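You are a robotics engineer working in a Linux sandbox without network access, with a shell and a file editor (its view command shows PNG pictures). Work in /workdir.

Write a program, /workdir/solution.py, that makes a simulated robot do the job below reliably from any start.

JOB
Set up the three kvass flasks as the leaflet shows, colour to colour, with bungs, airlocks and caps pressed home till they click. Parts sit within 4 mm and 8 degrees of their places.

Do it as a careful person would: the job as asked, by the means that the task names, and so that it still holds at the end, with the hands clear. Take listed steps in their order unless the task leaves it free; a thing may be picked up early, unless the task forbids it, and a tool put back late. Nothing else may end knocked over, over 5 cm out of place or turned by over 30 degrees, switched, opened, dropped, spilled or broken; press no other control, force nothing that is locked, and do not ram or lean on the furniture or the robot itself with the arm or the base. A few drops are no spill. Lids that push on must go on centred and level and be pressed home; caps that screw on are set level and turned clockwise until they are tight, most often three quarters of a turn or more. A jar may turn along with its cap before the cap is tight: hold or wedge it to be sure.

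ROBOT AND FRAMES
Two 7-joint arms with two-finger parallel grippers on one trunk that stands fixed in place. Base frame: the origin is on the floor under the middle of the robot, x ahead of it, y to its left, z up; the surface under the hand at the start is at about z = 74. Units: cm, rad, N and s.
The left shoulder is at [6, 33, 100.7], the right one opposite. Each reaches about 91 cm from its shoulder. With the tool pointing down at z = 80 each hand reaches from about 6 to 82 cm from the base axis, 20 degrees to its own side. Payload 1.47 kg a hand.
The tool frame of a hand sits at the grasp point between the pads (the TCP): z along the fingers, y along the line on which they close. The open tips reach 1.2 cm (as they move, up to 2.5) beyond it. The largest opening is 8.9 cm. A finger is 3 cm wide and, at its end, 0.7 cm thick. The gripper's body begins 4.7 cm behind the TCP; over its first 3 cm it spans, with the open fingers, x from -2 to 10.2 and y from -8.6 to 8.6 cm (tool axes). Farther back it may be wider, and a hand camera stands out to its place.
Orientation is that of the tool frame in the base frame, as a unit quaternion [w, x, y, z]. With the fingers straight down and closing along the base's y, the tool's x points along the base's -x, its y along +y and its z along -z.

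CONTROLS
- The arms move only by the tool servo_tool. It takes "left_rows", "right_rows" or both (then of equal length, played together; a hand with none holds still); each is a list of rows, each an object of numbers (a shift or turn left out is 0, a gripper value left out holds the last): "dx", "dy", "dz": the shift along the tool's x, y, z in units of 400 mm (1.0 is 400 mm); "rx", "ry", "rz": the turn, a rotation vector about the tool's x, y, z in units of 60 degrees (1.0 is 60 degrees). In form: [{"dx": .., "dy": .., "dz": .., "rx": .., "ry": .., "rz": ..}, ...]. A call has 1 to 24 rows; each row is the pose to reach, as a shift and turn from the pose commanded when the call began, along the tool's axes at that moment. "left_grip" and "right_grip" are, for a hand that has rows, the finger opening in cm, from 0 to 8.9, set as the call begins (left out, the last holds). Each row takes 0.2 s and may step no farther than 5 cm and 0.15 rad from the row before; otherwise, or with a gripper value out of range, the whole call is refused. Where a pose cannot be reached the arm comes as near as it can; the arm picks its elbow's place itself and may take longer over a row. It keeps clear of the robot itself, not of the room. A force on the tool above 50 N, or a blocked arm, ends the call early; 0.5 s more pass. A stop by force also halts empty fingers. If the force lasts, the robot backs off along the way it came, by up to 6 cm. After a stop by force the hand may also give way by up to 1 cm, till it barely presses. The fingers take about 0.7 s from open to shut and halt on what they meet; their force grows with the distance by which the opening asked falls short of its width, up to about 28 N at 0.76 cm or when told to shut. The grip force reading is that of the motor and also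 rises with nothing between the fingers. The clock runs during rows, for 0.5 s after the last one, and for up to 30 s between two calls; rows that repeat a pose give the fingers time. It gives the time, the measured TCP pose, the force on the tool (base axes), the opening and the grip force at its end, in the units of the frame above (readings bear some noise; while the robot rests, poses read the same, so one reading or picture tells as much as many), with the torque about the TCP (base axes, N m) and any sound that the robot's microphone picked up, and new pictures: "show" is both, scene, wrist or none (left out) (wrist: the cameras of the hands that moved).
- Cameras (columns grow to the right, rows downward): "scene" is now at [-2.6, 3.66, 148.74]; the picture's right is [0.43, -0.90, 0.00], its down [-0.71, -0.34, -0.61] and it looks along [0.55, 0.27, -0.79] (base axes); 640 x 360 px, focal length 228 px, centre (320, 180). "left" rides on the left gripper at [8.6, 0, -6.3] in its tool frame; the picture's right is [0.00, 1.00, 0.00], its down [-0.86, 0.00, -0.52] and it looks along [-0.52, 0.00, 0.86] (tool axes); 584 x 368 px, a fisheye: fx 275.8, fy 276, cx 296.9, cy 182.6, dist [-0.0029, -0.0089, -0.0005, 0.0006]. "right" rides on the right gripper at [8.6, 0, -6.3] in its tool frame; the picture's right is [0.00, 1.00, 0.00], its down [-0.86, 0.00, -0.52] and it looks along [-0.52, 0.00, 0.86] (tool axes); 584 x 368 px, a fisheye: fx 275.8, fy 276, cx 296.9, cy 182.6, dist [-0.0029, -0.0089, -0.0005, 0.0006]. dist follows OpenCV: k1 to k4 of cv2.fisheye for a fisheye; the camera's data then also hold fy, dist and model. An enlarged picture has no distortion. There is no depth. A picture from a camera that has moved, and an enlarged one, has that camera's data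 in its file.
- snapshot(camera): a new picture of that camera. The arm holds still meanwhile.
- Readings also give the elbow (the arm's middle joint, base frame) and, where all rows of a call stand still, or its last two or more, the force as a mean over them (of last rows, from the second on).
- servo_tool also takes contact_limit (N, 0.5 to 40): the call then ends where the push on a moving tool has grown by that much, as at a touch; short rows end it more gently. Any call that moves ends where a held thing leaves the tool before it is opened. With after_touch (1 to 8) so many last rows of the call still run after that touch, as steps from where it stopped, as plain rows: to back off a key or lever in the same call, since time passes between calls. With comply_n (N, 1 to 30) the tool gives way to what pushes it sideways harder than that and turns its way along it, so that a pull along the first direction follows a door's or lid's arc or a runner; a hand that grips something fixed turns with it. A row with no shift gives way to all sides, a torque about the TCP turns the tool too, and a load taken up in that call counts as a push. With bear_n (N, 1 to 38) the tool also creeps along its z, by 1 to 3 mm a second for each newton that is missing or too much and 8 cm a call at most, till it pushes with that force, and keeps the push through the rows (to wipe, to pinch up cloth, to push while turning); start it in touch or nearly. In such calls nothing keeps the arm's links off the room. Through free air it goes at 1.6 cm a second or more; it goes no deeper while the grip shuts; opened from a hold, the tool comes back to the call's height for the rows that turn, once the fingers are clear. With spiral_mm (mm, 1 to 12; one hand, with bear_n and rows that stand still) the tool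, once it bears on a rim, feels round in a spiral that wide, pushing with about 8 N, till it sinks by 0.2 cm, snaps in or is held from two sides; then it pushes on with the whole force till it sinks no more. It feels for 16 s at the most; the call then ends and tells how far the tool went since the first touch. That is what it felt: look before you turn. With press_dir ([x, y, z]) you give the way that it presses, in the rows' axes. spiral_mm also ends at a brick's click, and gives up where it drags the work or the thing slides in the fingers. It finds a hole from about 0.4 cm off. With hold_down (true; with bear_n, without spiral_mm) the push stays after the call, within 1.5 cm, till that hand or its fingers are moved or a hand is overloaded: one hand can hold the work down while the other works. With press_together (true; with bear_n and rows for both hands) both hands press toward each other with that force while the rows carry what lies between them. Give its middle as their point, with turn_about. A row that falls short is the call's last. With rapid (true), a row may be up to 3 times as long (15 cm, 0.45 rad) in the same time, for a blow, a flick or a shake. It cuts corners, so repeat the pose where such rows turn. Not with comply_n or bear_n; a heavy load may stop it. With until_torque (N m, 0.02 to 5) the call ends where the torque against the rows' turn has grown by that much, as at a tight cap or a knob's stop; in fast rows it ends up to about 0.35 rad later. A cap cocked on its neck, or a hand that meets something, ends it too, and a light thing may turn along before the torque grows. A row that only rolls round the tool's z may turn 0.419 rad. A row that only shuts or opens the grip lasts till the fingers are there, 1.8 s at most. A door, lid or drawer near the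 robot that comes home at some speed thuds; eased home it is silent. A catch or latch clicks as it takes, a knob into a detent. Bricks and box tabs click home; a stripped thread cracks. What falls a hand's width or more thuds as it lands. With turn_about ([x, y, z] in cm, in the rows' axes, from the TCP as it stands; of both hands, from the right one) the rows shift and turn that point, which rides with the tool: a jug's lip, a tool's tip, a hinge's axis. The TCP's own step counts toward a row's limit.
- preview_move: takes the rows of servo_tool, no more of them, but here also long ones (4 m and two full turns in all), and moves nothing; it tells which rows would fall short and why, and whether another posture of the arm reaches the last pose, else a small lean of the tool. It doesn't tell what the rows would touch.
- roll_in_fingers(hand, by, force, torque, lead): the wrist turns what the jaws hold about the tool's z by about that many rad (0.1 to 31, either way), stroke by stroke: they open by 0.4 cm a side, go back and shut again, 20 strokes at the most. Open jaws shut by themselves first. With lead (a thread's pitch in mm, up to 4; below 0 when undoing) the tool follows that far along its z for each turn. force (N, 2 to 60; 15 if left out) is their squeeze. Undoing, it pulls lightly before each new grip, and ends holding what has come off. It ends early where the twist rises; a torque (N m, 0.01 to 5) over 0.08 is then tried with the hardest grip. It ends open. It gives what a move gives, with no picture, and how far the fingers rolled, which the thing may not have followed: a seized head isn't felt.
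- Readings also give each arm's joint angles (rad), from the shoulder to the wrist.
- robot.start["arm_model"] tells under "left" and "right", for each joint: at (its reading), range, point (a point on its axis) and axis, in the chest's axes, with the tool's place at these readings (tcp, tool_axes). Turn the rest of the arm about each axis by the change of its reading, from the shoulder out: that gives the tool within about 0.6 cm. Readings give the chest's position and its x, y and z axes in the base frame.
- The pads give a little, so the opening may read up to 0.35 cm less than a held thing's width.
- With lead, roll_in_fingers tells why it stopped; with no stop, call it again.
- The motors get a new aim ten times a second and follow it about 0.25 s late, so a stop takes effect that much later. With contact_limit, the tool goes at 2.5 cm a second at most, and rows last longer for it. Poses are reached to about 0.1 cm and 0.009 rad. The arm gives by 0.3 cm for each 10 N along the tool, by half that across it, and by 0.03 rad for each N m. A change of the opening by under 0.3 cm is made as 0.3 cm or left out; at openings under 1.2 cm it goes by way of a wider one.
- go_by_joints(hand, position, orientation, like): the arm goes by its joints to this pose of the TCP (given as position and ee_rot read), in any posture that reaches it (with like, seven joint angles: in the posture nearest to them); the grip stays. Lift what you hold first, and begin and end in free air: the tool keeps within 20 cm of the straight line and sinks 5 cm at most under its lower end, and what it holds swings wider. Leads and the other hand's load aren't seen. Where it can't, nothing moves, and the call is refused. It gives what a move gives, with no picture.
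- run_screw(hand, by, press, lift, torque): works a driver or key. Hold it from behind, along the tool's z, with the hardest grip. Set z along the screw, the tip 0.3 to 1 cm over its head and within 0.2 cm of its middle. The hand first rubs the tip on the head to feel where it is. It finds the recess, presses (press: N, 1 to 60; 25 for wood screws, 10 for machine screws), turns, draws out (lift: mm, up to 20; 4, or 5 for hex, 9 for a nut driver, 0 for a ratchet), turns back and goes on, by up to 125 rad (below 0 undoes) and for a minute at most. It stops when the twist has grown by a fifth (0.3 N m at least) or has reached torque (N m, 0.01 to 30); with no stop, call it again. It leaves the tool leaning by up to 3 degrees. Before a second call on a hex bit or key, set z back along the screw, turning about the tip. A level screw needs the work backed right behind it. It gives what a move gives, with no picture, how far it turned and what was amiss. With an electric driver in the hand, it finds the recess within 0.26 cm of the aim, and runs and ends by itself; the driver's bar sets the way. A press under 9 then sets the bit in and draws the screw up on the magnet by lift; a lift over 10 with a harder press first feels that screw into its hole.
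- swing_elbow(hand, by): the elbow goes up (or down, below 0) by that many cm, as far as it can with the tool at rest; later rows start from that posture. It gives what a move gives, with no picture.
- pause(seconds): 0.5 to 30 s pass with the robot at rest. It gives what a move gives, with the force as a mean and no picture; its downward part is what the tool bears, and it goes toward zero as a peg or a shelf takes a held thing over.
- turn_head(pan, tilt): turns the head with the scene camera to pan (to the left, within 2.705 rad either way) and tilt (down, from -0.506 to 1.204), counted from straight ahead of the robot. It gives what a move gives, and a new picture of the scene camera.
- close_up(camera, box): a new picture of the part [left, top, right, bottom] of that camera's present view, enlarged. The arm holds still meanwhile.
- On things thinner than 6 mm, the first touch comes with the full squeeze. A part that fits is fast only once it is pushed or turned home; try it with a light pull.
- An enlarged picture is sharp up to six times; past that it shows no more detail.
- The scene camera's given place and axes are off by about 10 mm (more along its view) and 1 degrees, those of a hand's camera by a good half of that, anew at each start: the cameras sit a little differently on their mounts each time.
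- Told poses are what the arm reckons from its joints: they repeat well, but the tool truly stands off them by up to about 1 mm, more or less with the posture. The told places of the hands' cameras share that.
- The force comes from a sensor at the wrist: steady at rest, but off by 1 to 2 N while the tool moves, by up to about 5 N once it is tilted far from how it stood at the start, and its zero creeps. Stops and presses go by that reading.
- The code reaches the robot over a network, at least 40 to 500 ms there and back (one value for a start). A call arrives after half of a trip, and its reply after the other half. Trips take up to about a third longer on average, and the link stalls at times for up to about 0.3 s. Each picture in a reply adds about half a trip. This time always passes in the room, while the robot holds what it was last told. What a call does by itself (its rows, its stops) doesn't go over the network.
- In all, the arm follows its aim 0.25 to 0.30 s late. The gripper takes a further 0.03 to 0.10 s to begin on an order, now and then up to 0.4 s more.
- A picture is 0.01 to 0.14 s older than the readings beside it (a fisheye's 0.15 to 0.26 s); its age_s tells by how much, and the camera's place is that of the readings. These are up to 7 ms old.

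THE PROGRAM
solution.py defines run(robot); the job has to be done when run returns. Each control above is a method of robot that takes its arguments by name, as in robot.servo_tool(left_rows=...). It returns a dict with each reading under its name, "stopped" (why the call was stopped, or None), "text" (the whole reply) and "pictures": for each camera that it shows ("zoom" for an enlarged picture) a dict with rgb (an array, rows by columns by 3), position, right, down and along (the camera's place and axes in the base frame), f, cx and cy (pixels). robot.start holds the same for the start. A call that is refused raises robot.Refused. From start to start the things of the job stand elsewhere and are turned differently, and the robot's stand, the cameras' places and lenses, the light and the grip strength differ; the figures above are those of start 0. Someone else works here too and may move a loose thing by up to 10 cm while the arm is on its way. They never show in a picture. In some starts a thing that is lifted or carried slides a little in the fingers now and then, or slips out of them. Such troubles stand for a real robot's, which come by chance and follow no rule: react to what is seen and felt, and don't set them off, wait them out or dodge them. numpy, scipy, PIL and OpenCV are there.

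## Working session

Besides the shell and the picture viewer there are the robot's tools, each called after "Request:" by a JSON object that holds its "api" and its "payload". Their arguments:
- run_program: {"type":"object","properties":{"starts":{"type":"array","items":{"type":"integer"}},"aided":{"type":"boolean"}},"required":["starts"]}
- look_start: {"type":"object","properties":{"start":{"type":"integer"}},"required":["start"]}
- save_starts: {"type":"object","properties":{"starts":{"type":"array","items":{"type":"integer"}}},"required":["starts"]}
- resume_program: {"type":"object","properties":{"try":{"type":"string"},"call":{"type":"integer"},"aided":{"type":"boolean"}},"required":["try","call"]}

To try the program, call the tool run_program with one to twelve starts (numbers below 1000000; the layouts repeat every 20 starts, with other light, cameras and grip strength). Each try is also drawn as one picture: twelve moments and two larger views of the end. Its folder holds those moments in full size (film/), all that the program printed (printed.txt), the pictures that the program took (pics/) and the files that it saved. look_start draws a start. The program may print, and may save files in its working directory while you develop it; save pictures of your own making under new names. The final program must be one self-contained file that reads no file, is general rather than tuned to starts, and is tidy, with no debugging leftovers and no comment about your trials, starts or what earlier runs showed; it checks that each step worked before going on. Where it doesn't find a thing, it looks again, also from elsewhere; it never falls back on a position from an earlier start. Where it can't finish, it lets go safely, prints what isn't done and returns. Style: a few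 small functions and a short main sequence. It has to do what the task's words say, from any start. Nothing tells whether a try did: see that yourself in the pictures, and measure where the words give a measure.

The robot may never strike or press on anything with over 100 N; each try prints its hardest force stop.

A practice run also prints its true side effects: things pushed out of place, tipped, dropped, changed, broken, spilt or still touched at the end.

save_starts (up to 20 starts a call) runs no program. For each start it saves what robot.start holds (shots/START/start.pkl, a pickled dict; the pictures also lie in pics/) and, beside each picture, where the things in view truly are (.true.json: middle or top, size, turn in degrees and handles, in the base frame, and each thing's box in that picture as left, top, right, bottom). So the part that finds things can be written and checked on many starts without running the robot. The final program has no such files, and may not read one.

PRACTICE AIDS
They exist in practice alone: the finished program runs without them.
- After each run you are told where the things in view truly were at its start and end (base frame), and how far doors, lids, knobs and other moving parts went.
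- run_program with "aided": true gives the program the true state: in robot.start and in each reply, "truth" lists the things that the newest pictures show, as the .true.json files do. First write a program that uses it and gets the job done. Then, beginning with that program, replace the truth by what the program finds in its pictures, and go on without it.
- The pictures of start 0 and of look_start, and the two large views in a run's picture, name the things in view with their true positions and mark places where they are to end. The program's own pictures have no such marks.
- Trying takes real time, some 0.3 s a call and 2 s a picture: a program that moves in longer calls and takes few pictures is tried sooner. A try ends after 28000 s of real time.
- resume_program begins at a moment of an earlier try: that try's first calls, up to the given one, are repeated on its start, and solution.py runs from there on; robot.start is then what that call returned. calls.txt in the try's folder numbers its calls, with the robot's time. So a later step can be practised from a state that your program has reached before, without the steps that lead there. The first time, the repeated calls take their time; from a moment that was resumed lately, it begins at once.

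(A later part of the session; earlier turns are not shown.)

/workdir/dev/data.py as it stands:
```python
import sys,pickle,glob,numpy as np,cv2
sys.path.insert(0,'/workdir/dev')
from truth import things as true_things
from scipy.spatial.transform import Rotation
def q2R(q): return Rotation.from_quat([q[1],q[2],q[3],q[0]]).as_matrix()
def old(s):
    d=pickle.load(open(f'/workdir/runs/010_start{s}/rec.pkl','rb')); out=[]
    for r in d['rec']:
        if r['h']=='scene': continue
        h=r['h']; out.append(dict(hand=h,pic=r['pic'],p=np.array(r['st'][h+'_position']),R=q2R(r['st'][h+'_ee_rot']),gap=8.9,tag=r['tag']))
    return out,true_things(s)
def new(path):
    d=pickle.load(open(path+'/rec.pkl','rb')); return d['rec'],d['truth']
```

```bash
cd /workdir && cat src/f_scene.py
```

```text
# ---------------------------------------------------------------- what is known of the table

class Scene:
    def __init__(self, wells):
        self.stacks = {colour: [well] for colour, well in wells.items()}
        self.table = wells["red"].foot[2] - STAND_SIZE[2]
        self.furniture, self.loose = [], []

    @property
    def stand(self):
        wells = [stack[0].foot for stack in self.stacks.values()]
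        a, b = max(itertools.combinations(wells, 2), key=lambda pair: apart(*pair))
        return Block((a + b) / 2 - STAND_SIZE[2] * UP, azimuth(a - b) + 90, STAND_SIZE)

    @property
    def placed(self):
        return [thing for stack in self.stacks.values() for thing in stack[1:]]

    def obstacles(self, *but):
        return [o for o in [self.stand, *self.furniture, *self.placed, *self.loose] if o not in but]

    def seat(self, kind, colour):
        """The part as it is to sit on the stack of that colour."""
        base = self.stacks[colour][min(STEPS.index(kind), STEPS.index("bell"))]
        return Thing(kind, "white" if kind == "bell" else colour, base.at(SHAPES[kind].seat), UP)

    def spot(self, view):
        """The loose things that a picture shows."""
        hulls = [h for o in [self.stand, *self.placed, *(f for f in self.furniture if f.lean)] for h in o.hulls()]
        flasks = spot_flasks(view, self.table, hulls)
        known = [t for t in self.loose if t.kind == "flask"]
        plan = Plan(view, self.table + 1.8, hulls + [h for flask in flasks + known for h in flask.hulls()])
        return flasks + [thing for colour in (*COLOURS, "white") for thing in spot_colour(plan, colour, self.table)]

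    def wanted(self, kind, colour):
        """How many such things there should still be on the table."""
        return (3 if kind == "bell" else 1) - sum((t.kind, t.colour) == (kind, colour) for t in self.placed)

    def learn(self, sightings):
        """Takes in sightings; of those that contradict one another the best supported ones hold."""
        def support(thing):
            return sum(t.trust for t in sightings if same(t, thing) and apart(t.middle, thing.middle) < 1) + thing.trust

        for thing in sightings:
            for known in self.loose:
                if thing.colour == "foam" and known.kind == "flask" and apart(known.foot, thing.foot) < 1.5:
                    thing.colour = known.colour
        kept = []
        for thing in sorted(sightings, key=lambda t: (t.colour == "foam", -support(t))) + self.loose:
            room = all(apart(t.middle, thing.middle) > 0.6 * (t.shape.radius + thing.shape.radius) for t in kept)
            spare = self.wanted(thing.kind, thing.colour) - sum(same(t, thing) for t in kept)
            if room and (spare > 0 or thing.colour == "foam"):
                kept.append(thing)
        self.loose = kept


def same(a, b):
    return (a.kind, a.colour) == (b.kind, b.colour)


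# ---------------------------------------------------------------- keeping clear

def hand_spheres(gap):
    """The hand as balls (x, y, z, radius) in the tool frame."""
    y, z = gap / 2, finger_tip(gap)
    finger = [(x, y + 0.35, z - back, 0.35) for x in (-1.15, -0.4, 0.4, 1.15) for back in (0.35, 1.0)]
    finger += [(x, y + 0.65, z - back, 0.65) for x in (-0.85, 0, 0.85) for back in (1.6, 2.5, 3.4)]
    finger += [(0, y + 0.9, z - 4.5, 1.4), (0, y + 2.3, z - 5.8, 1.5), (0, y + 3.5, z - 7.2, 1.7), (0, y + 3.3, z - 8.7, 1.7),
               (0, 3, -7, 2.7), (0, 2, -11, 3.8)]
    middle = [(0, 0, -7, 2.5), (-4, 0, -10, 2.6), (6, 0, -10.3, 1.9), (8.2, 0, -7, 2.3), (9.9, 0, -7.6, 2.4),
              (0, 0, -15, 5), (0, 0, -20, 5), (0, 0, -25, 5.5), (0, 0, -29, 6)]
    return np.vstack([finger, np.multiply(finger, [1, -1, 1, 1]), middle])


def carried_spheres(held):
    """A thing that is given in the tool frame, as balls."""
    heights, radii = np.transpose(held.shape.profile)
    return np.array([[*held.at(z), 0.2 + radii[abs(heights - z) < 4].max()] for z in np.linspace(0.5, heights[-1] - 1, 4)])


def clearance(arm, poses, spheres, obstacles, table):
    """For each pose, the least distance of the balls and the forearm from the obstacles and the table."""
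    places, turns = np.array([q.p for q in poses]), np.array([q.R for q in poses])
    points = places[:, None] + np.einsum("nij,kj->nki", turns, spheres[:, :3])
    wrists = places - 25 * turns[:, :, 2]
    forearm = wrists[:, None] + unit(arm.shoulder + 15 * UP - wrists)[:, None] * [[8], [16], [24]]
    points, radii = np.hstack([points, forearm]), np.r_[spheres[:, 3], 6, 6, 6]
    gaps = [points[..., 2] - table + 0.8, *(o.distance(points) for o in obstacles)]
    return (np.minimum.reduce(gaps) - radii).min(axis=1)


def blocked(eyes, point, obstacles):
    """For each eye, whether something stands in its line of sight to a point."""
    rays = point + (np.array(eyes) - point)[:, None] * np.linspace(0.1, 1, 16)[:, None]
    return np.minimum.reduce([o.distance(rays) for o in obstacles]).min(axis=1) < 0.7


def route(arm, scene, start, goal, held=None):
    """Poses that lead up, across and down again, just high enough to pass everything."""
    spheres = np.vstack([hand_spheres(arm.gap), carried_spheres(held)]) if held else hand_spheres(arm.gap)
    if apart(start.p, goal.p) < 2 and abs(start.yaw - goal.yaw) + abs(start.pitch - goal.pitch) < 10:
        return [goal]
    lowest, best = max(start.p[2], goal.p[2], 0 if held else scene.table + 17), None
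    for z in np.arange(lowest, max(lowest + 1, scene.table + 42), 3):
        across = [arm.within_reach(q) for q in [start.at_height(z), *start.at_height(z).towards(goal.at_height(z), 4, 10)]]
        room = clearance(arm, across, spheres, scene.obstacles(), scene.table).min()
        if best is None or room > best[0] + 0.3:
            best = room, across
        if room > 1.5:
            break
    return [best[1][0], *best[1][3:-1:3], best[1][-1], goal]


# ---------------------------------------------------------------- choosing how to take and set down a thing

HOVER = 10.0


def into_hand(thing, p, R):
    return replace(thing, foot=(thing.foot - p) @ R, axis=thing.axis @ R)


def out_of_hand(held, p, R):
    return replace(held, foot=p + R @ held.foot, axis=R @ held.axis)


def opening(thing):
    return thing.shape.width + (2.0 if thing.kind == "flask" else 1.2)


def grasp_pose(thing, yaw, pitch, table):
    """The jaws round a thing, as deep as the table lets them go."""
    if abs(thing.axis[2]) < 0.99:
        yaw += (azimuth(thing.axis) - yaw + 90) % 180 - 90
    point, tilt = thing.at(thing.shape.station), np.radians(abs(pitch))
    depth = min(thing.shape.depth, (point[2] - table - 0.35 - 1.3 * np.sin(tilt)) / np.cos(tilt))
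    return Pose(point + attitude(yaw, pitch)[:, 2] * (depth - finger_tip(thing.shape.width)), yaw, pitch)


def carry_pose(held, goal, yaw):
    """The pose that puts the held thing where the goal is."""
    pitch = np.degrees(np.arctan2(-held.axis[0], -held.axis[2]) - np.arctan2(goal.axis @ heading(yaw), goal.axis[2]))
    return Pose(goal.foot - attitude(yaw, pitch) @ held.foot, yaw, wrap(pitch))


def strain(arm, pose):
    """A price for stretching the arm or winding the wrist near its stops."""
    stretch, winding = max(arm.stretch(pose), arm.stretch(pose.shifted(HOVER * UP))), arm.winding(pose)
    return (1.5 * ramp(stretch, REACH - 5, REACH) + 99 * (stretch > REACH + 0.8) + 99 * (abs(pose.pitch) > 80)
            + 2 * ramp(abs(winding - 180), 150, 180) + 0.003 * abs(winding - 70) + 2 * ramp(stretch, 28, 18))


def prices(arm, scene, poses, thing, obstacles):
    """A price for each pose at which the jaws are to open or shut on a thing."""
    spheres = np.vstack([hand_spheres(opening(thing)), hand_spheres(thing.shape.width)])
    room = clearance(arm, poses, spheres, obstacles, scene.table)
    eyes = [q.p + q.R @ CAMERA_PLACE for q in poses]
    unseen = blocked(eyes, thing.middle, obstacles) * 1.0 + blocked(eyes + HOVER * UP, thing.middle, obstacles)
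    return 6 * ramp(room, 1.0, 0) ** 2 + 40 * np.maximum(-room, 0) + 1.5 * unseen + [strain(arm, q) for q in poses]


def set_downs(arm, scene, held, goal, but):
    """(price, pose) for the ways of bringing a held thing to its goal, best first."""
    yaws = np.arange(0, 360, 15) if goal.upright else azimuth(goal.axis) + np.array([0, 180])
    poses = [arm.wound(carry_pose(held, goal, yaw)) for yaw in yaws]
    under = [t for t in scene.placed if apart(t.foot, goal.foot) < 2]
    price = prices(arm, scene, poses, goal, scene.obstacles(*but, *under))
    if under:
        price += 20 * np.maximum(0.5 - clearance(arm, poses[:1], hand_spheres(3)[-9:], under, scene.table), 0)
    return sorted(zip(price, poses), key=lambda way: way[0])


def transfers(arms, scene, thing, goal):
    """(price, arm, grasp pose, set-down pose) for the ways of taking a thing to its goal, best first."""
    ways, level_axis = [], abs(thing.axis[2]) < 0.99
    yaws = azimuth(thing.axis) + np.array([0, 180]) if level_axis else np.arange(0, 360, 15)
    for arm, pitch in itertools.product(arms, (-55, -45, -30, -15, 0, 15, 25, 33)):
        poses = [arm.wound(grasp_pose(thing, yaw, pitch, scene.table)) for yaw in yaws]
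        price = prices(arm, scene, poses, thing, scene.obstacles(thing))
        for i in np.argsort(price)[:3]:
            if price[i] < 30:
                put_price, put = set_downs(arm, scene, into_hand(thing, poses[i].p, poses[i].R), goal, [thing])[0]
                slant = 45 if thing.kind == "airlock" and goal.upright else 0
                awkward = 0.04 * abs(put.pitch - slant) * goal.upright + 0.5 * (apart(arm.p, arm.rest.p) < 2)
                ways.append((price[i] + put_price + awkward, arm, poses[i], put))
    return sorted((way for way in ways if way[0] < 30), key=lambda way: way[0])


def free_spots(scene):
    """Places among the loose things that have the most room, best first."""
    middle = scene.stand.foot
    spots = middle + np.mgrid[-16:-7:2.0, -26:21:2.0, :1].reshape(3, -1).T
    room = np.minimum.reduce([o.distance(spots + UP) for o in scene.obstacles()])
    chosen = []
    for spot in spots[np.argsort(0.08 * abs(spots[:, 1]) - np.minimum(room, 8))]:
        if all(apart(spot, other) > 7 for other in chosen):
            chosen.append(spot)
    return chosen[:3]


def detours(arms, scene, thing, goal):
    """(price, arm, grasp pose, set-down pose, stopover) for laying a thing down so that it can then be taken to its goal."""
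    axes = [heading(a) for a in range(-90, 91, 30)] * (not thing.upright) + [UP] * (thing.kind != "airlock")
    ways = []
    for spot, axis in itertools.product(free_spots(scene), axes):
        stop = resting(thing.kind, thing.colour, spot, axis)
        there = transfers(arms, scene, thing, stop)
        onward = there and transfers(arms, scene, stop, goal)
        ways += [(price + onward[0][0] + 3, *way, stop) for price, *way in there[:2] if onward]
    return ways


def choose(arms, scene, things, goal):
    """The best way that the arm can really go: thing, arm, grasp pose, set-down pose and where the thing is put."""
    ways = [(*way, goal, thing) for thing in things for way in transfers(arms, scene, thing, goal)]
    for direct_only in (True, False):
        if not direct_only:
            ways += [(*way, thing) for thing in things[:2] for way in detours(arms, scene, thing, goal)]
        ways.sort(key=lambda way: way[0])
        for _ in range(12):
            if not ways or direct_only and ways[0][0] > 7:
                break
            _, arm, grasp, put, place, thing = ways.pop(0)
            high = [arm.within_reach(q.at_height(put.p[2] + HOVER)) for q in (grasp, put)]
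            way = [*route(arm, scene, arm.pose, grasp.shifted(HOVER * UP)), grasp, high[0]]
            if arm.reaches([*way[:1], *way[1:-4][::3], *way[-4:], arm.within_reach(high[0].towards(high[1], 99, 999)[0]), put]):
                return thing, arm, grasp, put, place
    raise Trouble("no way to take it there")
```

```bash
cd /workdir && cat src/g_act.py; cat dev/hook.py dev/mk.sh
```

```text
# ---------------------------------------------------------------- moving and looking

def travel(arm, scene, goal, held=None, **options):
    if not arm.move(*route(arm, scene, arm.pose, goal, held), **options):
        raise Trouble("the arm didn't get through")


def withdraw(arm, scene):
    """Straight up out of whatever the hand is in, then to the resting place."""
    if apart(arm.p, arm.rest.p) > 2:
        arm.move(*route(arm, scene, arm.pose, arm.rest))
        arm.move(arm.within_reach(arm.pose.at_height(arm.rest.p[2])))
        try:
            arm.unwind()
        except arm.robot.Refused:
            arm.move(arm.rest)


def take_turn(arm, arms, scene):
    for other in arms:
        if other is not arm:
            withdraw(other, scene)


def glance(arm, point, yaw, pitch, height, radius):
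    """A picture from above everything that stands on the table."""
    goal = viewpoint(point, yaw * arm.side, pitch, height)
    arm.move(*[arm.within_reach(q) for q in arm.pose.towards(goal, 10, 20)])
    return arm.look(point, radius)


def overview(arm, middle, turn=0):
    """Pictures of this arm's half of the table."""
    return [glance(arm, middle + [x, y * arm.side, 0], yaw + turn, pitch, middle[2] + 35, 33)
            for x, y, yaw, pitch in ((-8, 10, 40, -15), (-4, 27, 80, -20), (16, 27, 30, 0))]


def find_stand(arm):
    for x, y, yaw in ((50, 8, 30), (45, 0, 70), (60, 20, 50), (40, 25, 30), (50, -15, 30)):
        view = glance(arm, np.array([x, y, TABLE]), yaw, -12, TABLE + 37, 36)
        wells = spot_wells(view, TABLE + STAND_SIZE[2])
        if wells:
            return Scene(wells), view
    raise Trouble("the stand is nowhere to be seen")


def survey(arms):
    """Finds the stand, calibrates each hand's camera on it and maps the table."""
    for arm in arms:
        arm.move(arm.pose.at_height(arm.rest.p[2]), replace(arm.pose, p=arm.rest.p), grip=OPEN)
        arm.unwind()
    scene, first = find_stand(arms[0])
    middle, views, found = scene.stand.foot, [first], []
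    for arm in arms:
        views += overview(arm, middle)
        for stances in (((140, -5), (90, -25), (25, 12)), ((60, 0), (120, -15), (30, -15))):
            views += [glance(arm, middle + 2 * UP, yaw, pitch, middle[2] + 31, 20) for yaw, pitch in stances]
            learn_table_colour(arm, views[-2], middle)
            wells = calibrate(arm, [view for view in views if view.arm is arm], TABLE + STAND_SIZE[2])
            if wells:
                found.append(wells)
                break
        else:
            raise Trouble(f"the {arm.name} camera can't make out the stand")
        arm.move(*[arm.within_reach(q) for q in arm.pose.towards(arm.rest, 10, 20)])
    scene = Scene({c: replace(found[0][c], foot=(found[0][c].foot + found[1][c].foot) / 2) for c in COLOURS})
    scene.furniture = spot_furniture(views, scene.stand)
    scene.learn([flask for view in views for flask in spot_flasks(view, scene.table, scene.stand.hulls())])
    scene.learn([thing for view in views for thing in scene.spot(view)])
    return scene


def search(arms, scene, kind, colour):
    """The loose things of that sort; while there is none, the hands look over the table again from other sides."""
    for turn, arm in itertools.product((0, 45, 100), sorted(arms, key=lambda a: -apart(a.p, a.rest.p))):
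        things = [t for t in scene.loose if (t.kind, t.colour) == (kind, colour)]
        if things:
            return things
        take_turn(arm, arms, scene)
        arm.move(arm.within_reach(arm.pose.at_height(scene.table + 35)), grip=OPEN)
        scene.learn([thing for view in overview(arm, scene.stand.foot, turn) for thing in scene.spot(view)])
    raise Trouble("it is nowhere to be seen")


def unhidden(view, thing, others):
    """A mask of the picture without the fingers and the things that stand before the given one."""
    rim = thing.circles(thing.shape.profile, 8)[0].reshape(-1, 3)
    rays = rim[:, None] + (view.eye - rim)[:, None] * np.linspace(0.05, 1, 24)[:, None]
    return view.clear_of([h for o in others if o.distance(rays).min() < 0 for h in o.hulls()])


# ---------------------------------------------------------------- taking a thing

def pick(arm, scene, thing, grasp):
    """Takes a loose thing and lifts it; returns it as it lies in the tool frame."""
    travel(arm, scene, arm.within_reach(grasp.shifted(HOVER * UP)), grip=opening(thing))
    view = arm.look(thing.middle, 14)
    seen = fit(view, thing, on_table(thing, 0.6), unhidden(view, thing, scene.obstacles(thing)))
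    scene.loose.remove(thing)
    scene.learn(scene.spot(view) + [seen] * (seen.trust > 0.45))
    thing = next((t for t in scene.loose if same(t, thing) and apart(t.middle, thing.middle) < 1.5
                  and t.axis @ thing.axis > 0.95), None)
    if thing is None:
        raise Trouble("it isn't where it was")
    grasp = grasp_pose(thing, grasp.yaw, grasp.pitch, scene.table)
    if prices(arm, scene, [grasp], thing, scene.obstacles(thing))[0] > 30:
        raise Trouble("something is in the way")
    arm.move(grasp.shifted((HOVER - 3) * UP))
    if not arm.move(grasp, step=1.0, contact_limit=6):
        arm.move(arm.pose.shifted(4 * UP))
        raise Trouble("the fingers met something")
    view = arm.look(thing.middle, thing.shape.height / 2 + 2.5)
    seen = fit(view, thing, on_table(thing, 0.4))
    if seen.trust < 0.3 or share_of_colour(view, seen) < 0.5 or apart(seen.middle, thing.middle) > 0.5:
        raise Trouble("it is gone from between the fingers")
    if apart(seen.middle, thing.middle) > 0.12:
        arm.move(grasp_pose(seen, grasp.yaw, grasp.pitch, scene.table))
    arm.set_jaws(thing.shape.width + 0.3)
    arm.set_jaws(0)
    held = into_hand(seen, arm.p, arm.R)
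    if abs(arm.gap - thing.shape.width + 0.1) > 0.55:
        arm.set_jaws(opening(thing))
        raise Trouble("the jaws didn't shut on it")
    scene.loose.remove(thing)
    arm.move(arm.pose.shifted(4 * UP))
    return replace(held, foot=held.foot * [1, 0, 1], axis=unit(held.axis * [1, 0, 1]))


def share_of_colour(view, thing):
    """How much of a thing's outline is filled with its colour."""
    shown = replace(thing, kind="foam", colour="foam") if thing.kind == "flask" else thing
    mask = paint(view.size, [view.project(h) for h in shown.hulls()])
    return float((view.tint(shown.colour) * mask).sum() / max(mask.sum(), 1))


def check_hold(arm, held):
    if arm.gap < held.shape.width - 0.9:
        raise Trouble("it slipped out of the fingers")


def measure_held(arm, view, held):
    """How the thing lies in the fingers now."""
    check_hold(arm, held)
    x, y, z = view.R.T
    thing = out_of_hand(held, view.p, view.R)
    fits = [fit(view, thing, twists([span * x, 0.05 * y, span * z], [0.4 * span * y])) for span in (0.3, 1.2)]
    best = fits[1] if fits[1].trust > fits[0].trust + 0.1 else fits[0]
    return into_hand(best, view.p, view.R) if best.trust > 0.25 else held


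# ---------------------------------------------------------------- putting a thing in its place

def measure_stack(view, scene, colour, base, carried):
    """Corrects the place of a stack by what a picture shows of one of its parts."""
    stack = scene.stacks[colour]
    others = [carried, *(o for o in scene.obstacles(*stack) if isinstance(o, Thing))]
    seen = fit(view, base, twists(level(0.4)), unhidden(view, base, others))
    if seen.trust > 0.25:
        for thing in stack[1:] or stack:
            thing.foot = thing.foot + seen.foot - base.foot if thing is not base else thing.foot
        base.foot = seen.foot
    return seen.trust > 0.25


def press_home(arm):
    """Presses down harder and harder till it clicks, then eases off; tells whether it clicked."""
    start = arm.p[2]
    for force in (12, 20, 27, 33, 38):
        if "snap" in arm.sounds or start - arm.p[2] > 0.9:
            break
        arm.bear_down(force)
    arm.bear_down(1.5)
    return "snap" in arm.sounds


def let_go(arm, thing):
    arm.set_jaws(opening(thing))
    arm.move(arm.within_reach(arm.pose.shifted(7 * UP)))


def insert(arm, scene, held, colour, yaw):
    """Lines the held part up over its seat and lowers it in; returns how it then lies in the fingers."""
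    stack = scene.stacks[colour]
    base = stack[min(STEPS.index(held.kind), STEPS.index("bell"))]
    entry = max(t.top[2] for t in stack) - scene.seat(held.kind, colour).foot[2]
    for attempt in range(4):
        over = carry_pose(held, scene.seat(held.kind, colour), yaw).shifted((entry + 5.5) * UP)
        travel(arm, scene, arm.within_reach(over), held)
        check_hold(arm, held)
        carried = out_of_hand(held, arm.p, arm.R)
        view = arm.look((base.top + carried.middle) / 2, 9)
        held = measure_held(arm, view, held)
        if not measure_stack(view, scene, colour, base, out_of_hand(held, view.p, view.R)):
            continue
        arm.move(carry_pose(held, scene.seat(held.kind, colour), yaw).shifted((entry + 0.8) * UP))
        held = measure_held(arm, arm.look(out_of_hand(held, arm.p, arm.R).middle, held.shape.height / 2 + 2), held)
        seated = carry_pose(held, scene.seat(held.kind, colour), yaw)
        fingers = seated.p[2] + min(s[:3] @ seated.R[2] - s[3] for s in hand_spheres(held.shape.width))
        short = max(0, base.at(7.3)[2] - fingers) if held.kind == "bell" else -0.3
        arm.move(seated.shifted((entry + 0.5) * UP))
        arm.sounds = ""
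        arm.move(seated.shifted(short * UP), step=0.3, contact_limit=4)
        check_hold(arm, held)
        if arm.p[2] - seated.p[2] > max(short, 0) + 0.5 and held.kind not in ("flask", "bell"):
            arm.bear_down(8, spiral_mm=3)
        if arm.p[2] - seated.p[2] < max(short, 0) + 0.5:
            return held
        arm.move(arm.pose.shifted(2 * UP))
    raise Trouble("it won't go in")


def press_with_tips(arm, scene, thing):
    """Presses a part that is already set in with the shut finger tips."""
    tips = replace(thing, foot=np.array([0, 0, finger_tip(0) + thing.shape.height]), axis=-UP)
    poses = [arm.wound(Pose(thing.top - attitude(yaw, pitch)[:, 2] * finger_tip(0), yaw, pitch))
             for yaw in range(0, 360, 15) for pitch in (0, 10, 20)]
    room = clearance(arm, poses, hand_spheres(0), scene.obstacles(thing), scene.table)
    on_top = poses[np.argmin([strain(arm, q) + 0.1 * q.pitch for q in poses] + 9 * ramp(room, 0.6, 0))]
    travel(arm, scene, on_top.shifted(3 * UP))
    arm.set_jaws(0)
    arm.sounds = ""
    arm.move(on_top.shifted(-0.6 * UP), step=0.4, contact_limit=4)
    clicked = press_home(arm)
    arm.move(arm.pose.shifted(4 * UP))
    arm.set_jaws(opening(thing))
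    return clicked


def put_in_place(arm, scene, held, colour, yaw):
    held = insert(arm, scene, held, colour, yaw)
    clicked = held.kind in ("flask", "bell") or press_home(arm)
    let_go(arm, held)
    thing = scene.seat(held.kind, colour)
    view = arm.look(thing.middle, thing.shape.height / 2 + 3)
    seen = fit(view, thing, twists(level(0.3)), unhidden(view, thing, scene.loose))
    if seen.trust < 0.25 or share_of_colour(view, seen) < 0.4:
        raise Trouble("it isn't in its place")
    scene.stacks[colour].append(seen)
    if not (clicked or press_with_tips(arm, scene, seen) or press_with_tips(arm, scene, seen)):
        print(f"The {seen} was pressed as hard as the arm can, but no click was heard.")


def lay_down(arm, scene, held, goal, yaw):
    """Sets the held thing on the table."""
    travel(arm, scene, carry_pose(held, goal, yaw).shifted(5 * UP), held)
    held = measure_held(arm, arm.look(out_of_hand(held, arm.p, arm.R).middle, held.shape.height / 2 + 2), held)
    arm.move(carry_pose(held, goal, yaw).shifted(-0.1 * UP), step=0.4, contact_limit=4)
    let_go(arm, held)
    scene.loose.append(goal)


def free_hand(arm, scene, held):
    """After a mishap: lays down whatever the hand still holds."""
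    if arm.gap > held.shape.width - 0.9 and arm.gap < held.shape.width + 0.4:
        axes = [heading(a) for a in range(0, 360, 30)] if held.kind == "airlock" else [UP]
        goals = [resting(held.kind, held.colour, spot, axis) for spot in free_spots(scene) for axis in axes]
        (_, pose), goal = min(((set_downs(arm, scene, held, goal, [])[0], goal) for goal in goals), key=lambda w: w[0][0])
        lay_down(arm, scene, held, goal, pose.yaw)


def install(arms, scene, kind, colour):
    """Brings one part to its place, trying afresh after each mishap; returns what went wrong, or None."""
    trouble = "it was laid down too often"
    for _ in range(8):
        try:
            goal = scene.seat(kind, colour)
            thing, arm, grasp, put, place = choose(arms, scene, search(arms, scene, kind, goal.colour), goal)
            take_turn(arm, arms, scene)
            held = pick(arm, scene, thing, grasp)
            try:
                if place is goal:
                    return put_in_place(arm, scene, held, colour, put.yaw)
                lay_down(arm, scene, held, place, put.yaw)
            except Trouble:
                free_hand(arm, scene, held)
                raise
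        except Trouble as mishap:
            trouble = str(mishap)
            print(f"{colour} {kind}: {trouble}")
    return trouble


def run(robot):
    arms = [Arm(robot, "left"), Arm(robot, "right")]
    try:
        scene = survey(arms)
    except Trouble as trouble:
        print(f"Nothing is done: {trouble}.")
        return
    undone = {}
    for kind, colour in itertools.product(STEPS, COLOURS):
        if colour not in undone and (trouble := install(arms, scene, kind, colour)):
            undone[colour] = f"Not done: the {colour} flask, from its {kind} on ({trouble})."
    for arm in arms:
        withdraw(arm, scene)
    print("\n".join(undone.values()) or "All three flasks are set up.")


# ---- development trace
import pickle, traceback, time
_L=open('log.txt','w'); _REC=[]; _T={'now':[], 'clock':0, 'all':{}}
np.set_printoptions(precision=2,suppress=True,linewidth=200)
def _log(*a): print('%6.1f'%_T['clock'],*a,file=_L,flush=True)
def _name(t):
    n=t['name']; return ('white','bell') if 'bell' in n else (n.split()[0],n.split()[-1])
def _true(th):
    c=[t for t in _T['now'] if _name(t)[1]==('flask' if th.kind=='foam' else th.kind) and (th.colour in(_name(t)[0],'foam'))]
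    return min(c,key=lambda t:np.linalg.norm(t['centre']-th.middle)) if c else None
def _cmp(th):
    t=_true(th)
    return f"{th} {th.middle} tilt {np.degrees(np.arccos(np.clip(th.axis[2],-1,1))):.1f} tr {th.trust:.2f}"+(f" ERR {th.middle-t['centre']} truetilt {t['tilt']}" if t else '')
_View=View.__init__
def _vi(s,pic,arm):
    _View(s,pic,arm); s.n=len(_REC)
    _REC.append(dict(hand=arm.name,pic={**pic,'rgb':cv2.imencode('.webp',pic['rgb'][...,::-1],[cv2.IMWRITE_WEBP_QUALITY,101])[1]},p=arm.p,R=arm.R,gap=arm.gap,truth=_T['now'],clock=_T['clock'],mount=arm.mount,table_colour=arm.table_colour,fits=[],where=[f.name for f in traceback.extract_stack()][-5:-2]))
View.__init__=_vi
_fit=fit
def fit(view,thing,ways,clear=None):
    out=_fit(view,thing,ways,clear); who=traceback.extract_stack()[-2].name
    if who=='<listcomp>': who=traceback.extract_stack()[-3].name
    if who not in('spot_colour','spot_wells','calibrate'):
        _log(f'   v{view.n} {who}:',_cmp(out),'moved',out.middle-thing.middle)
        _REC[view.n]['fits'].append((who,dict(thing.__dict__),dict(out.__dict__),ways))
    return out
def _wrap(name,fmt):
    f=globals()[name]
    def g(*a,**k):
        t0=time.process_time()
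        try: r=f(*a,**k)
        except Trouble as e: _log(name,'TROUBLE',e); raise
        _log(name,fmt(r,*a),'(%.1fs)'%(time.process_time()-t0)); return r
    globals()[name]=g
_P=lambda q:f"{q.p} y{q.yaw:.0f} p{q.pitch:.0f}"
_wrap('choose',lambda r,*a:f"== {r[0]} {r[1].name} grasp {_P(r[2])} put {_P(r[3])} {'' if r[4] is a[3] else 'DETOUR'}")
_wrap('calibrate',lambda r,a,*_:f"{a.name} {a.mount*[1,1,1,100,100,100]} rms {calibrate.res[:-9].std():.2f} n {len(calibrate.res)} {r and r['yellow'].foot}")
def _sv(r,*a):
    _T['now']=list(_T['all'].values()); _T['furniture']=[dict(b.__dict__) for b in r.furniture]
    return f"{len(r.loose)} things, table {r.table:.2f} {[(b.foot,b.yaw) for b in r.furniture]} {np.array(spot_furniture.sc)}\n"+'\n'.join('       '+_cmp(t) for t in r.loose)
_wrap('survey',_sv)
for _n in('pick','insert','press_home','press_with_tips','lay_down','put_in_place','withdraw'): _wrap(_n,lambda r,*a:r if isinstance(r,bool) else '')
_run=run
def run(robot):
    class R:
        Refused=robot.Refused; start=robot.start
        def __getattr__(s,n):
            def call(**k):
                try: r=getattr(robot,n)(**k)
                except robot.Refused as e: _log('REFUSED',n,e); raise
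                _T['clock']=r.get('clock',_T['clock'])
                if n=='close_up' and 'truth' in r:
                    _T['now']=r['truth']
                    for t in r['truth']: _T['all'][t['name'],tuple(t['centre'])]=t
                ex=[l[:170] for l in r['text'].split('\n') if l and not l.startswith(('left_','right_','chest','head','clock','left joints','right joints'))]
                if n=='preview_move' and 'every row is in reach' not in r['text']: _log('  preview',ex[-2:])
                if n=='servo_tool':
                    h='left' if 'left_rows' in k else 'right'; o={a:b for a,b in k.items() if 'rows' not in a and a!='press_dir'}
                    if ex or r['stopped'] or 'bear_n' in o or 'contact_limit' in o or o.get(h+'_grip')==0:
                        _log('  ',h[0],o,np.array(r[h+'_position']),'F',r[h+'_force'],'gap',r[h+'_finger_gap'],'elbz',r[h+'_elbow'][2],ex)
                return r
            return call
    try: _run(R())
    except Exception: _log(traceback.format_exc()); print(traceback.format_exc()[-600:])
    finally: pickle.dump(dict(rec=_REC,furniture=_T.get('furniture')),open('rec.pkl','wb'))
#!/bin/bash
cd /workdir; cat src/*.py > dev/_all.py
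if [ "$1" = final ]; then cp dev/_all.py solution.py; else cat dev/_all.py dev/hook.py > solution.py; fi
python3 -m py_compile solution.py && wc -l dev/_all.py
```

```bash
cd /workdir && cat dev/load.py dev/show.py; ls runs; ls runs/012_start0; cut -c1-220 runs/012_start0/log.txt | sed -n 1,40p
```

```text
import sys,types,glob
sys.path.insert(0,'/workdir/dev')
from data import *
src=''.join(open(f).read() for f in sorted(glob.glob('/workdir/src/*.py')))
open('/workdir/dev/_all.py','w').write(src)
import _all as M
from _all import *
class FakeArm:
    def __init__(s,name): s.name=name; s.mount=np.zeros(6); s.table_colour=np.log([125.,130,134])
def mkviews(rec,arms=None):
    arms=arms or {h:FakeArm(h) for h in('left','right')}; out=[]
    for r in rec:
        a=arms[r['hand']]; a.p,a.R,a.gap=r['p'],r['R'],r['gap']; v=View(r['pic'],a); v.rgb=r['pic']['rgb']; out.append(v)
    return out,arms
def draw(v,things,crop=None,size=400,col=(0,255,0)):
    im=np.ascontiguousarray(v.rgb[...,::-1]); 
    if crop is not None:
        c=v.project(crop[0]); h=crop[1]*v.f/np.linalg.norm(crop[0]-v.eye); lo=c-h; k=size/(2*h)
    else: lo=np.zeros(2); k=size/im.shape[1]
    im=cv2.warpAffine(im,np.float32([[k,0,-lo[0]*k],[0,k,-lo[1]*k]]),(size,size),flags=cv2.INTER_CUBIC)
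    for t in things:
        P=t.edges(v.eye)[0] if hasattr(t,'edges') else t
        for u in (v.project(P)-lo)*k:
            if abs(u).max()<5000: cv2.circle(im,(int(u[0]*16),int(u[1]*16)),14,col,-1,cv2.LINE_AA,4)
    return im
def sheet(ims,cols,path='/workdir/dev/m.png'):
    ims=list(ims); ims+= [ims[0]*0]*(-len(ims)%cols)
    cv2.imwrite(path,np.vstack([np.hstack(ims[i:i+cols]) for i in range(0,len(ims),cols)]))
def label(im,s,y=12): cv2.putText(im,s,(3,y),0,.42,(255,0,255),1); return im
np.set_printoptions(precision=2,suppress=True,linewidth=170)
def runviews(path):
    d=pickle.load(open(path+'/rec.pkl','rb')); out=[]
    for r in d['rec']:
        a=FakeArm(r['hand']); a.p,a.R,a.gap=r['p'],r['R'],r['gap']
        last=[q for q in d['rec'] if q['hand']==r['hand']][-1]; a.mount,a.table_colour=last['mount'],last['table_colour']
        out.append(Lazy(r,a,len(out),path))
    return out
class Lazy:
    def __init__(s,r,a,n,path): s.r,s.a,s.n,s.path=r,a,n,path; s.fits=[(w,Thing(**{k:v for k,v in i.items() if k in('kind','colour','foot','axis','trust')}),Thing(**{k:v for k,v in o.items() if k in('kind','colour','foot','axis','trust')}),ways) for w,i,o,ways in r['fits']]
    def view(s):
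        pic=dict(s.r['pic']); pic['rgb']=np.ascontiguousarray(cv2.imdecode(pic['rgb'],1)[...,::-1]); v=View(pic,s.a); v.rgb=pic['rgb']; v.n=s.n; v.truth=s.r['truth']; return v
def tname(t):
    n=t['name']; return ('white','bell') if 'bell' in n else (n.split()[0],n.split()[-1])
def true_of(truth,th):
    c=[t for t in truth if tname(t)[1]==th.kind and th.colour in(tname(t)[0],'foam')]
    return min(c,key=lambda t:np.linalg.norm(t['centre']-th.middle)) if c else None
from load import *
# show.py run who kind [size]
V=runviews('/workdir/runs/'+sys.argv[1]); ims=[]; size=int(sys.argv[4]) if len(sys.argv)>4 else 440
for L in V:
    f=[f for f in L.fits if f[0] in sys.argv[2].split(',') and f[2].kind in sys.argv[3].split(',')]
    if f:
        v=L.view(); t=f[0][2]; ims.append(label(draw(v,[t],(t.middle,t.shape.height/2+1.4),size),f'v{L.n} {f[0][0]} {t.trust:.2f}'))
sheet(ims[:24],1760//size)
002_start1
003_start1
004_start0
005_start0
006_start0
007_start0
008_start0
009_start0
010_start0
010_start1
010_start2
010_start3
010_start4
010_start5
010_start6
010_start7
010_start8
010_start9
011_start10
011_start5
012_start0
calls.txt
film
film.png
log.txt
pics
printed.txt
rec.pkl
solution.py
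  46.9 calibrate left [ 0.73  0.28  0.08 -0.36 -0.8   0.53] rms 0.21 n 69 [45.18 10.27 76.82] (1.2s)
  86.2 calibrate right [-0.27 -0.05  0.24  0.12 -0.85  1.08] rms 0.15 n 57 [45.22 10.27 76.93] (0.9s)
  93.5 survey 15 things, table 73.98 [(array([74.  , -0.83, 73.98]), np.float64(0.0)), (array([ 57.67, -13.33,  73.98]), np.float64(0.0))] [0.92 0.87]
       blue cap [34.07 13.57 75.18] tilt 0.0 tr 0.65 ERR [ 0.07 -0.03 -0.02] truetilt 0
       red cap [35.34 -1.26 75.18] tilt 0.0 tr 0.64 ERR [ 0.04  0.04 -0.02] truetilt 0
       white bell [32.12 18.75 75.68] tilt 0.0 tr 0.59 ERR [ 0.12  0.05 -0.02] truetilt 0
       white bell [30.06  4.28 75.68] tilt 0.0 tr 0.47 ERR [ 0.06 -0.02 -0.02] truetilt 0
       red airlock [ 42.29 -15.94  75.78] tilt 90.0 tr 0.69 ERR [-0.11  0.06 -0.02] truetilt 90
       yellow flask [33.53 25.62 79.88] tilt 0.0 tr 0.59 ERR [ 0.13 -0.38 -0.02] truetilt 0
       blue flask [53.05 38.51 79.88] tilt 0.0 tr 0.71 ERR [-0.05 -0.09 -0.02] truetilt 0
       blue bung [ 51.09 -14.92  75.18] tilt 0.0 tr 0.63 ERR [-0.11 -0.02 -0.02] truetilt 0
       white bell [28.43 -5.75 75.68] tilt 0.0 tr 0.51 ERR [ 0.03  0.25 -0.02] truetilt 0
       blue airlock [ 41.73 -24.03  75.78] tilt 90.0 tr 0.64 ERR [ 0.03  0.17 -0.02] truetilt 90
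       yellow bung [ 57.55 -27.14  75.18] tilt 0.0 tr 0.69 ERR [-0.05  0.06 -0.02] truetilt 0
       red bung [ 49.48 -22.68  75.18] tilt 0.0 tr 0.53 ERR [-0.02  0.12 -0.02] truetilt 0
       yellow airlock [ 32.15 -13.56  75.78] tilt 90.0 tr 0.55 ERR [-0.15  0.14 -0.02] truetilt 90
       yellow cap [ 33.18 -22.47  75.18] tilt 0.0 tr 0.54 ERR [-0.02  0.23 -0.02] truetilt 0
       red flask [30.72 39.91 79.88] tilt 0.0 tr 0.61 ERR [ 0.12  0.11 -0.02] truetilt 0 (14.4s)
  93.5 choose == red flask left grasp [30.72 39.91 86.29] y90 p0 put [45.43 19.07 87.59] y45 p0  (0.5s)
  93.5 withdraw  (0.0s)
 108.7    v13 pick: red flask [30.65 39.78 79.88] tilt 0.0 tr 0.54 ERR [ 0.05 -0.02 -0.02] truetilt 0 moved [-0.07 -0.13  0.  ]
 114.4    l {'contact_limit': 6} [30.63 39.76 86.32] F [0.1, -0.5, -0.3] gap 5.66 elbz 127.2 []
 115.7    v14 pick: red flask [30.64 39.7  79.88] tilt 0.0 tr 0.56 ERR [ 0.04 -0.1  -0.02] truetilt 0 moved [-0.01 -0.08  0.  ]
 119.8    l {'left_grip': 0.0} [30.64 39.76 86.33] F [-0.4, -0.3, -0.1] gap 3.76 elbz 127.08 []
 121.4    l {} [30.63 39.74 90.31] F [-0.1, -0.6, -0.6] gap 0.0 elbz 125.91 ['stopped in row 3 (left hand): the held thing left the tool; the commanded pose is now the measured one']
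 121.4 pick  (0.5s)
 125.2 insert TROUBLE it slipped out of the fingers
 125.2 put_in_place TROUBLE it slipped out of the fingers
 125.2 withdraw  (0.0s)
 139.9 choose == red flask left grasp [29.71 39.77 86.29] y90 p0 put [45.43 19.07 87.59] y45 p0  (0.4s)
 139.9 withdraw  (0.0s)
 148.0    v18 pick: red flask [29.65 39.67 79.88] tilt 0.0 tr 0.54 ERR [ 0.05 -0.03 -0.02] truetilt 0 moved [-0.06 -0.1   0.  ]
 153.6    l {'contact_limit': 6} [29.66 39.67 86.26] F [0.1, -0.9, -0.4] gap 5.66 elbz 126.39 []
 154.9    v19 pick: red flask [29.64 39.59 79.88] tilt 0.0 tr 0.61 ERR [ 0.04 -0.11 -0.02] truetilt 0 moved [-0.01 -0.08  0.  ]
 159.5    l {'left_grip': 0.0} [29.68 39.67 86.29] F [0.3, -0.4, -0.1] gap 3.76 elbz 126.39 []
 160.9 pick  (0.5s)
 166.0    v20 measure_held: red flask [45.5  19.16 87.89] tilt 0.7 tr 0.58 ERR [ 0.   -0.04 -0.31] truetilt 1 moved [ 0.09  0.1  -0.32]
 166.0    v20 measure_held: red flask [45.45 19.12 87.81] tilt 4.6 tr 0.54 ERR [-0.05 -0.08 -0.39] truetilt 1 moved [ 0.03  0.06 -0.39]
 166.0    v20 measure_stack: red well [45.26 19.07 76.88] tilt 0.0 tr 1.00 moved [-0.17 -0.    0.  ]
 170.1    v21 measure_held: red flask [45.29 19.11 83.66] tilt 0.1 tr 0.52 ERR [-0.01  0.01 -0.34] truetilt 1 moved [-0.01  0.02 -0.  ]
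```

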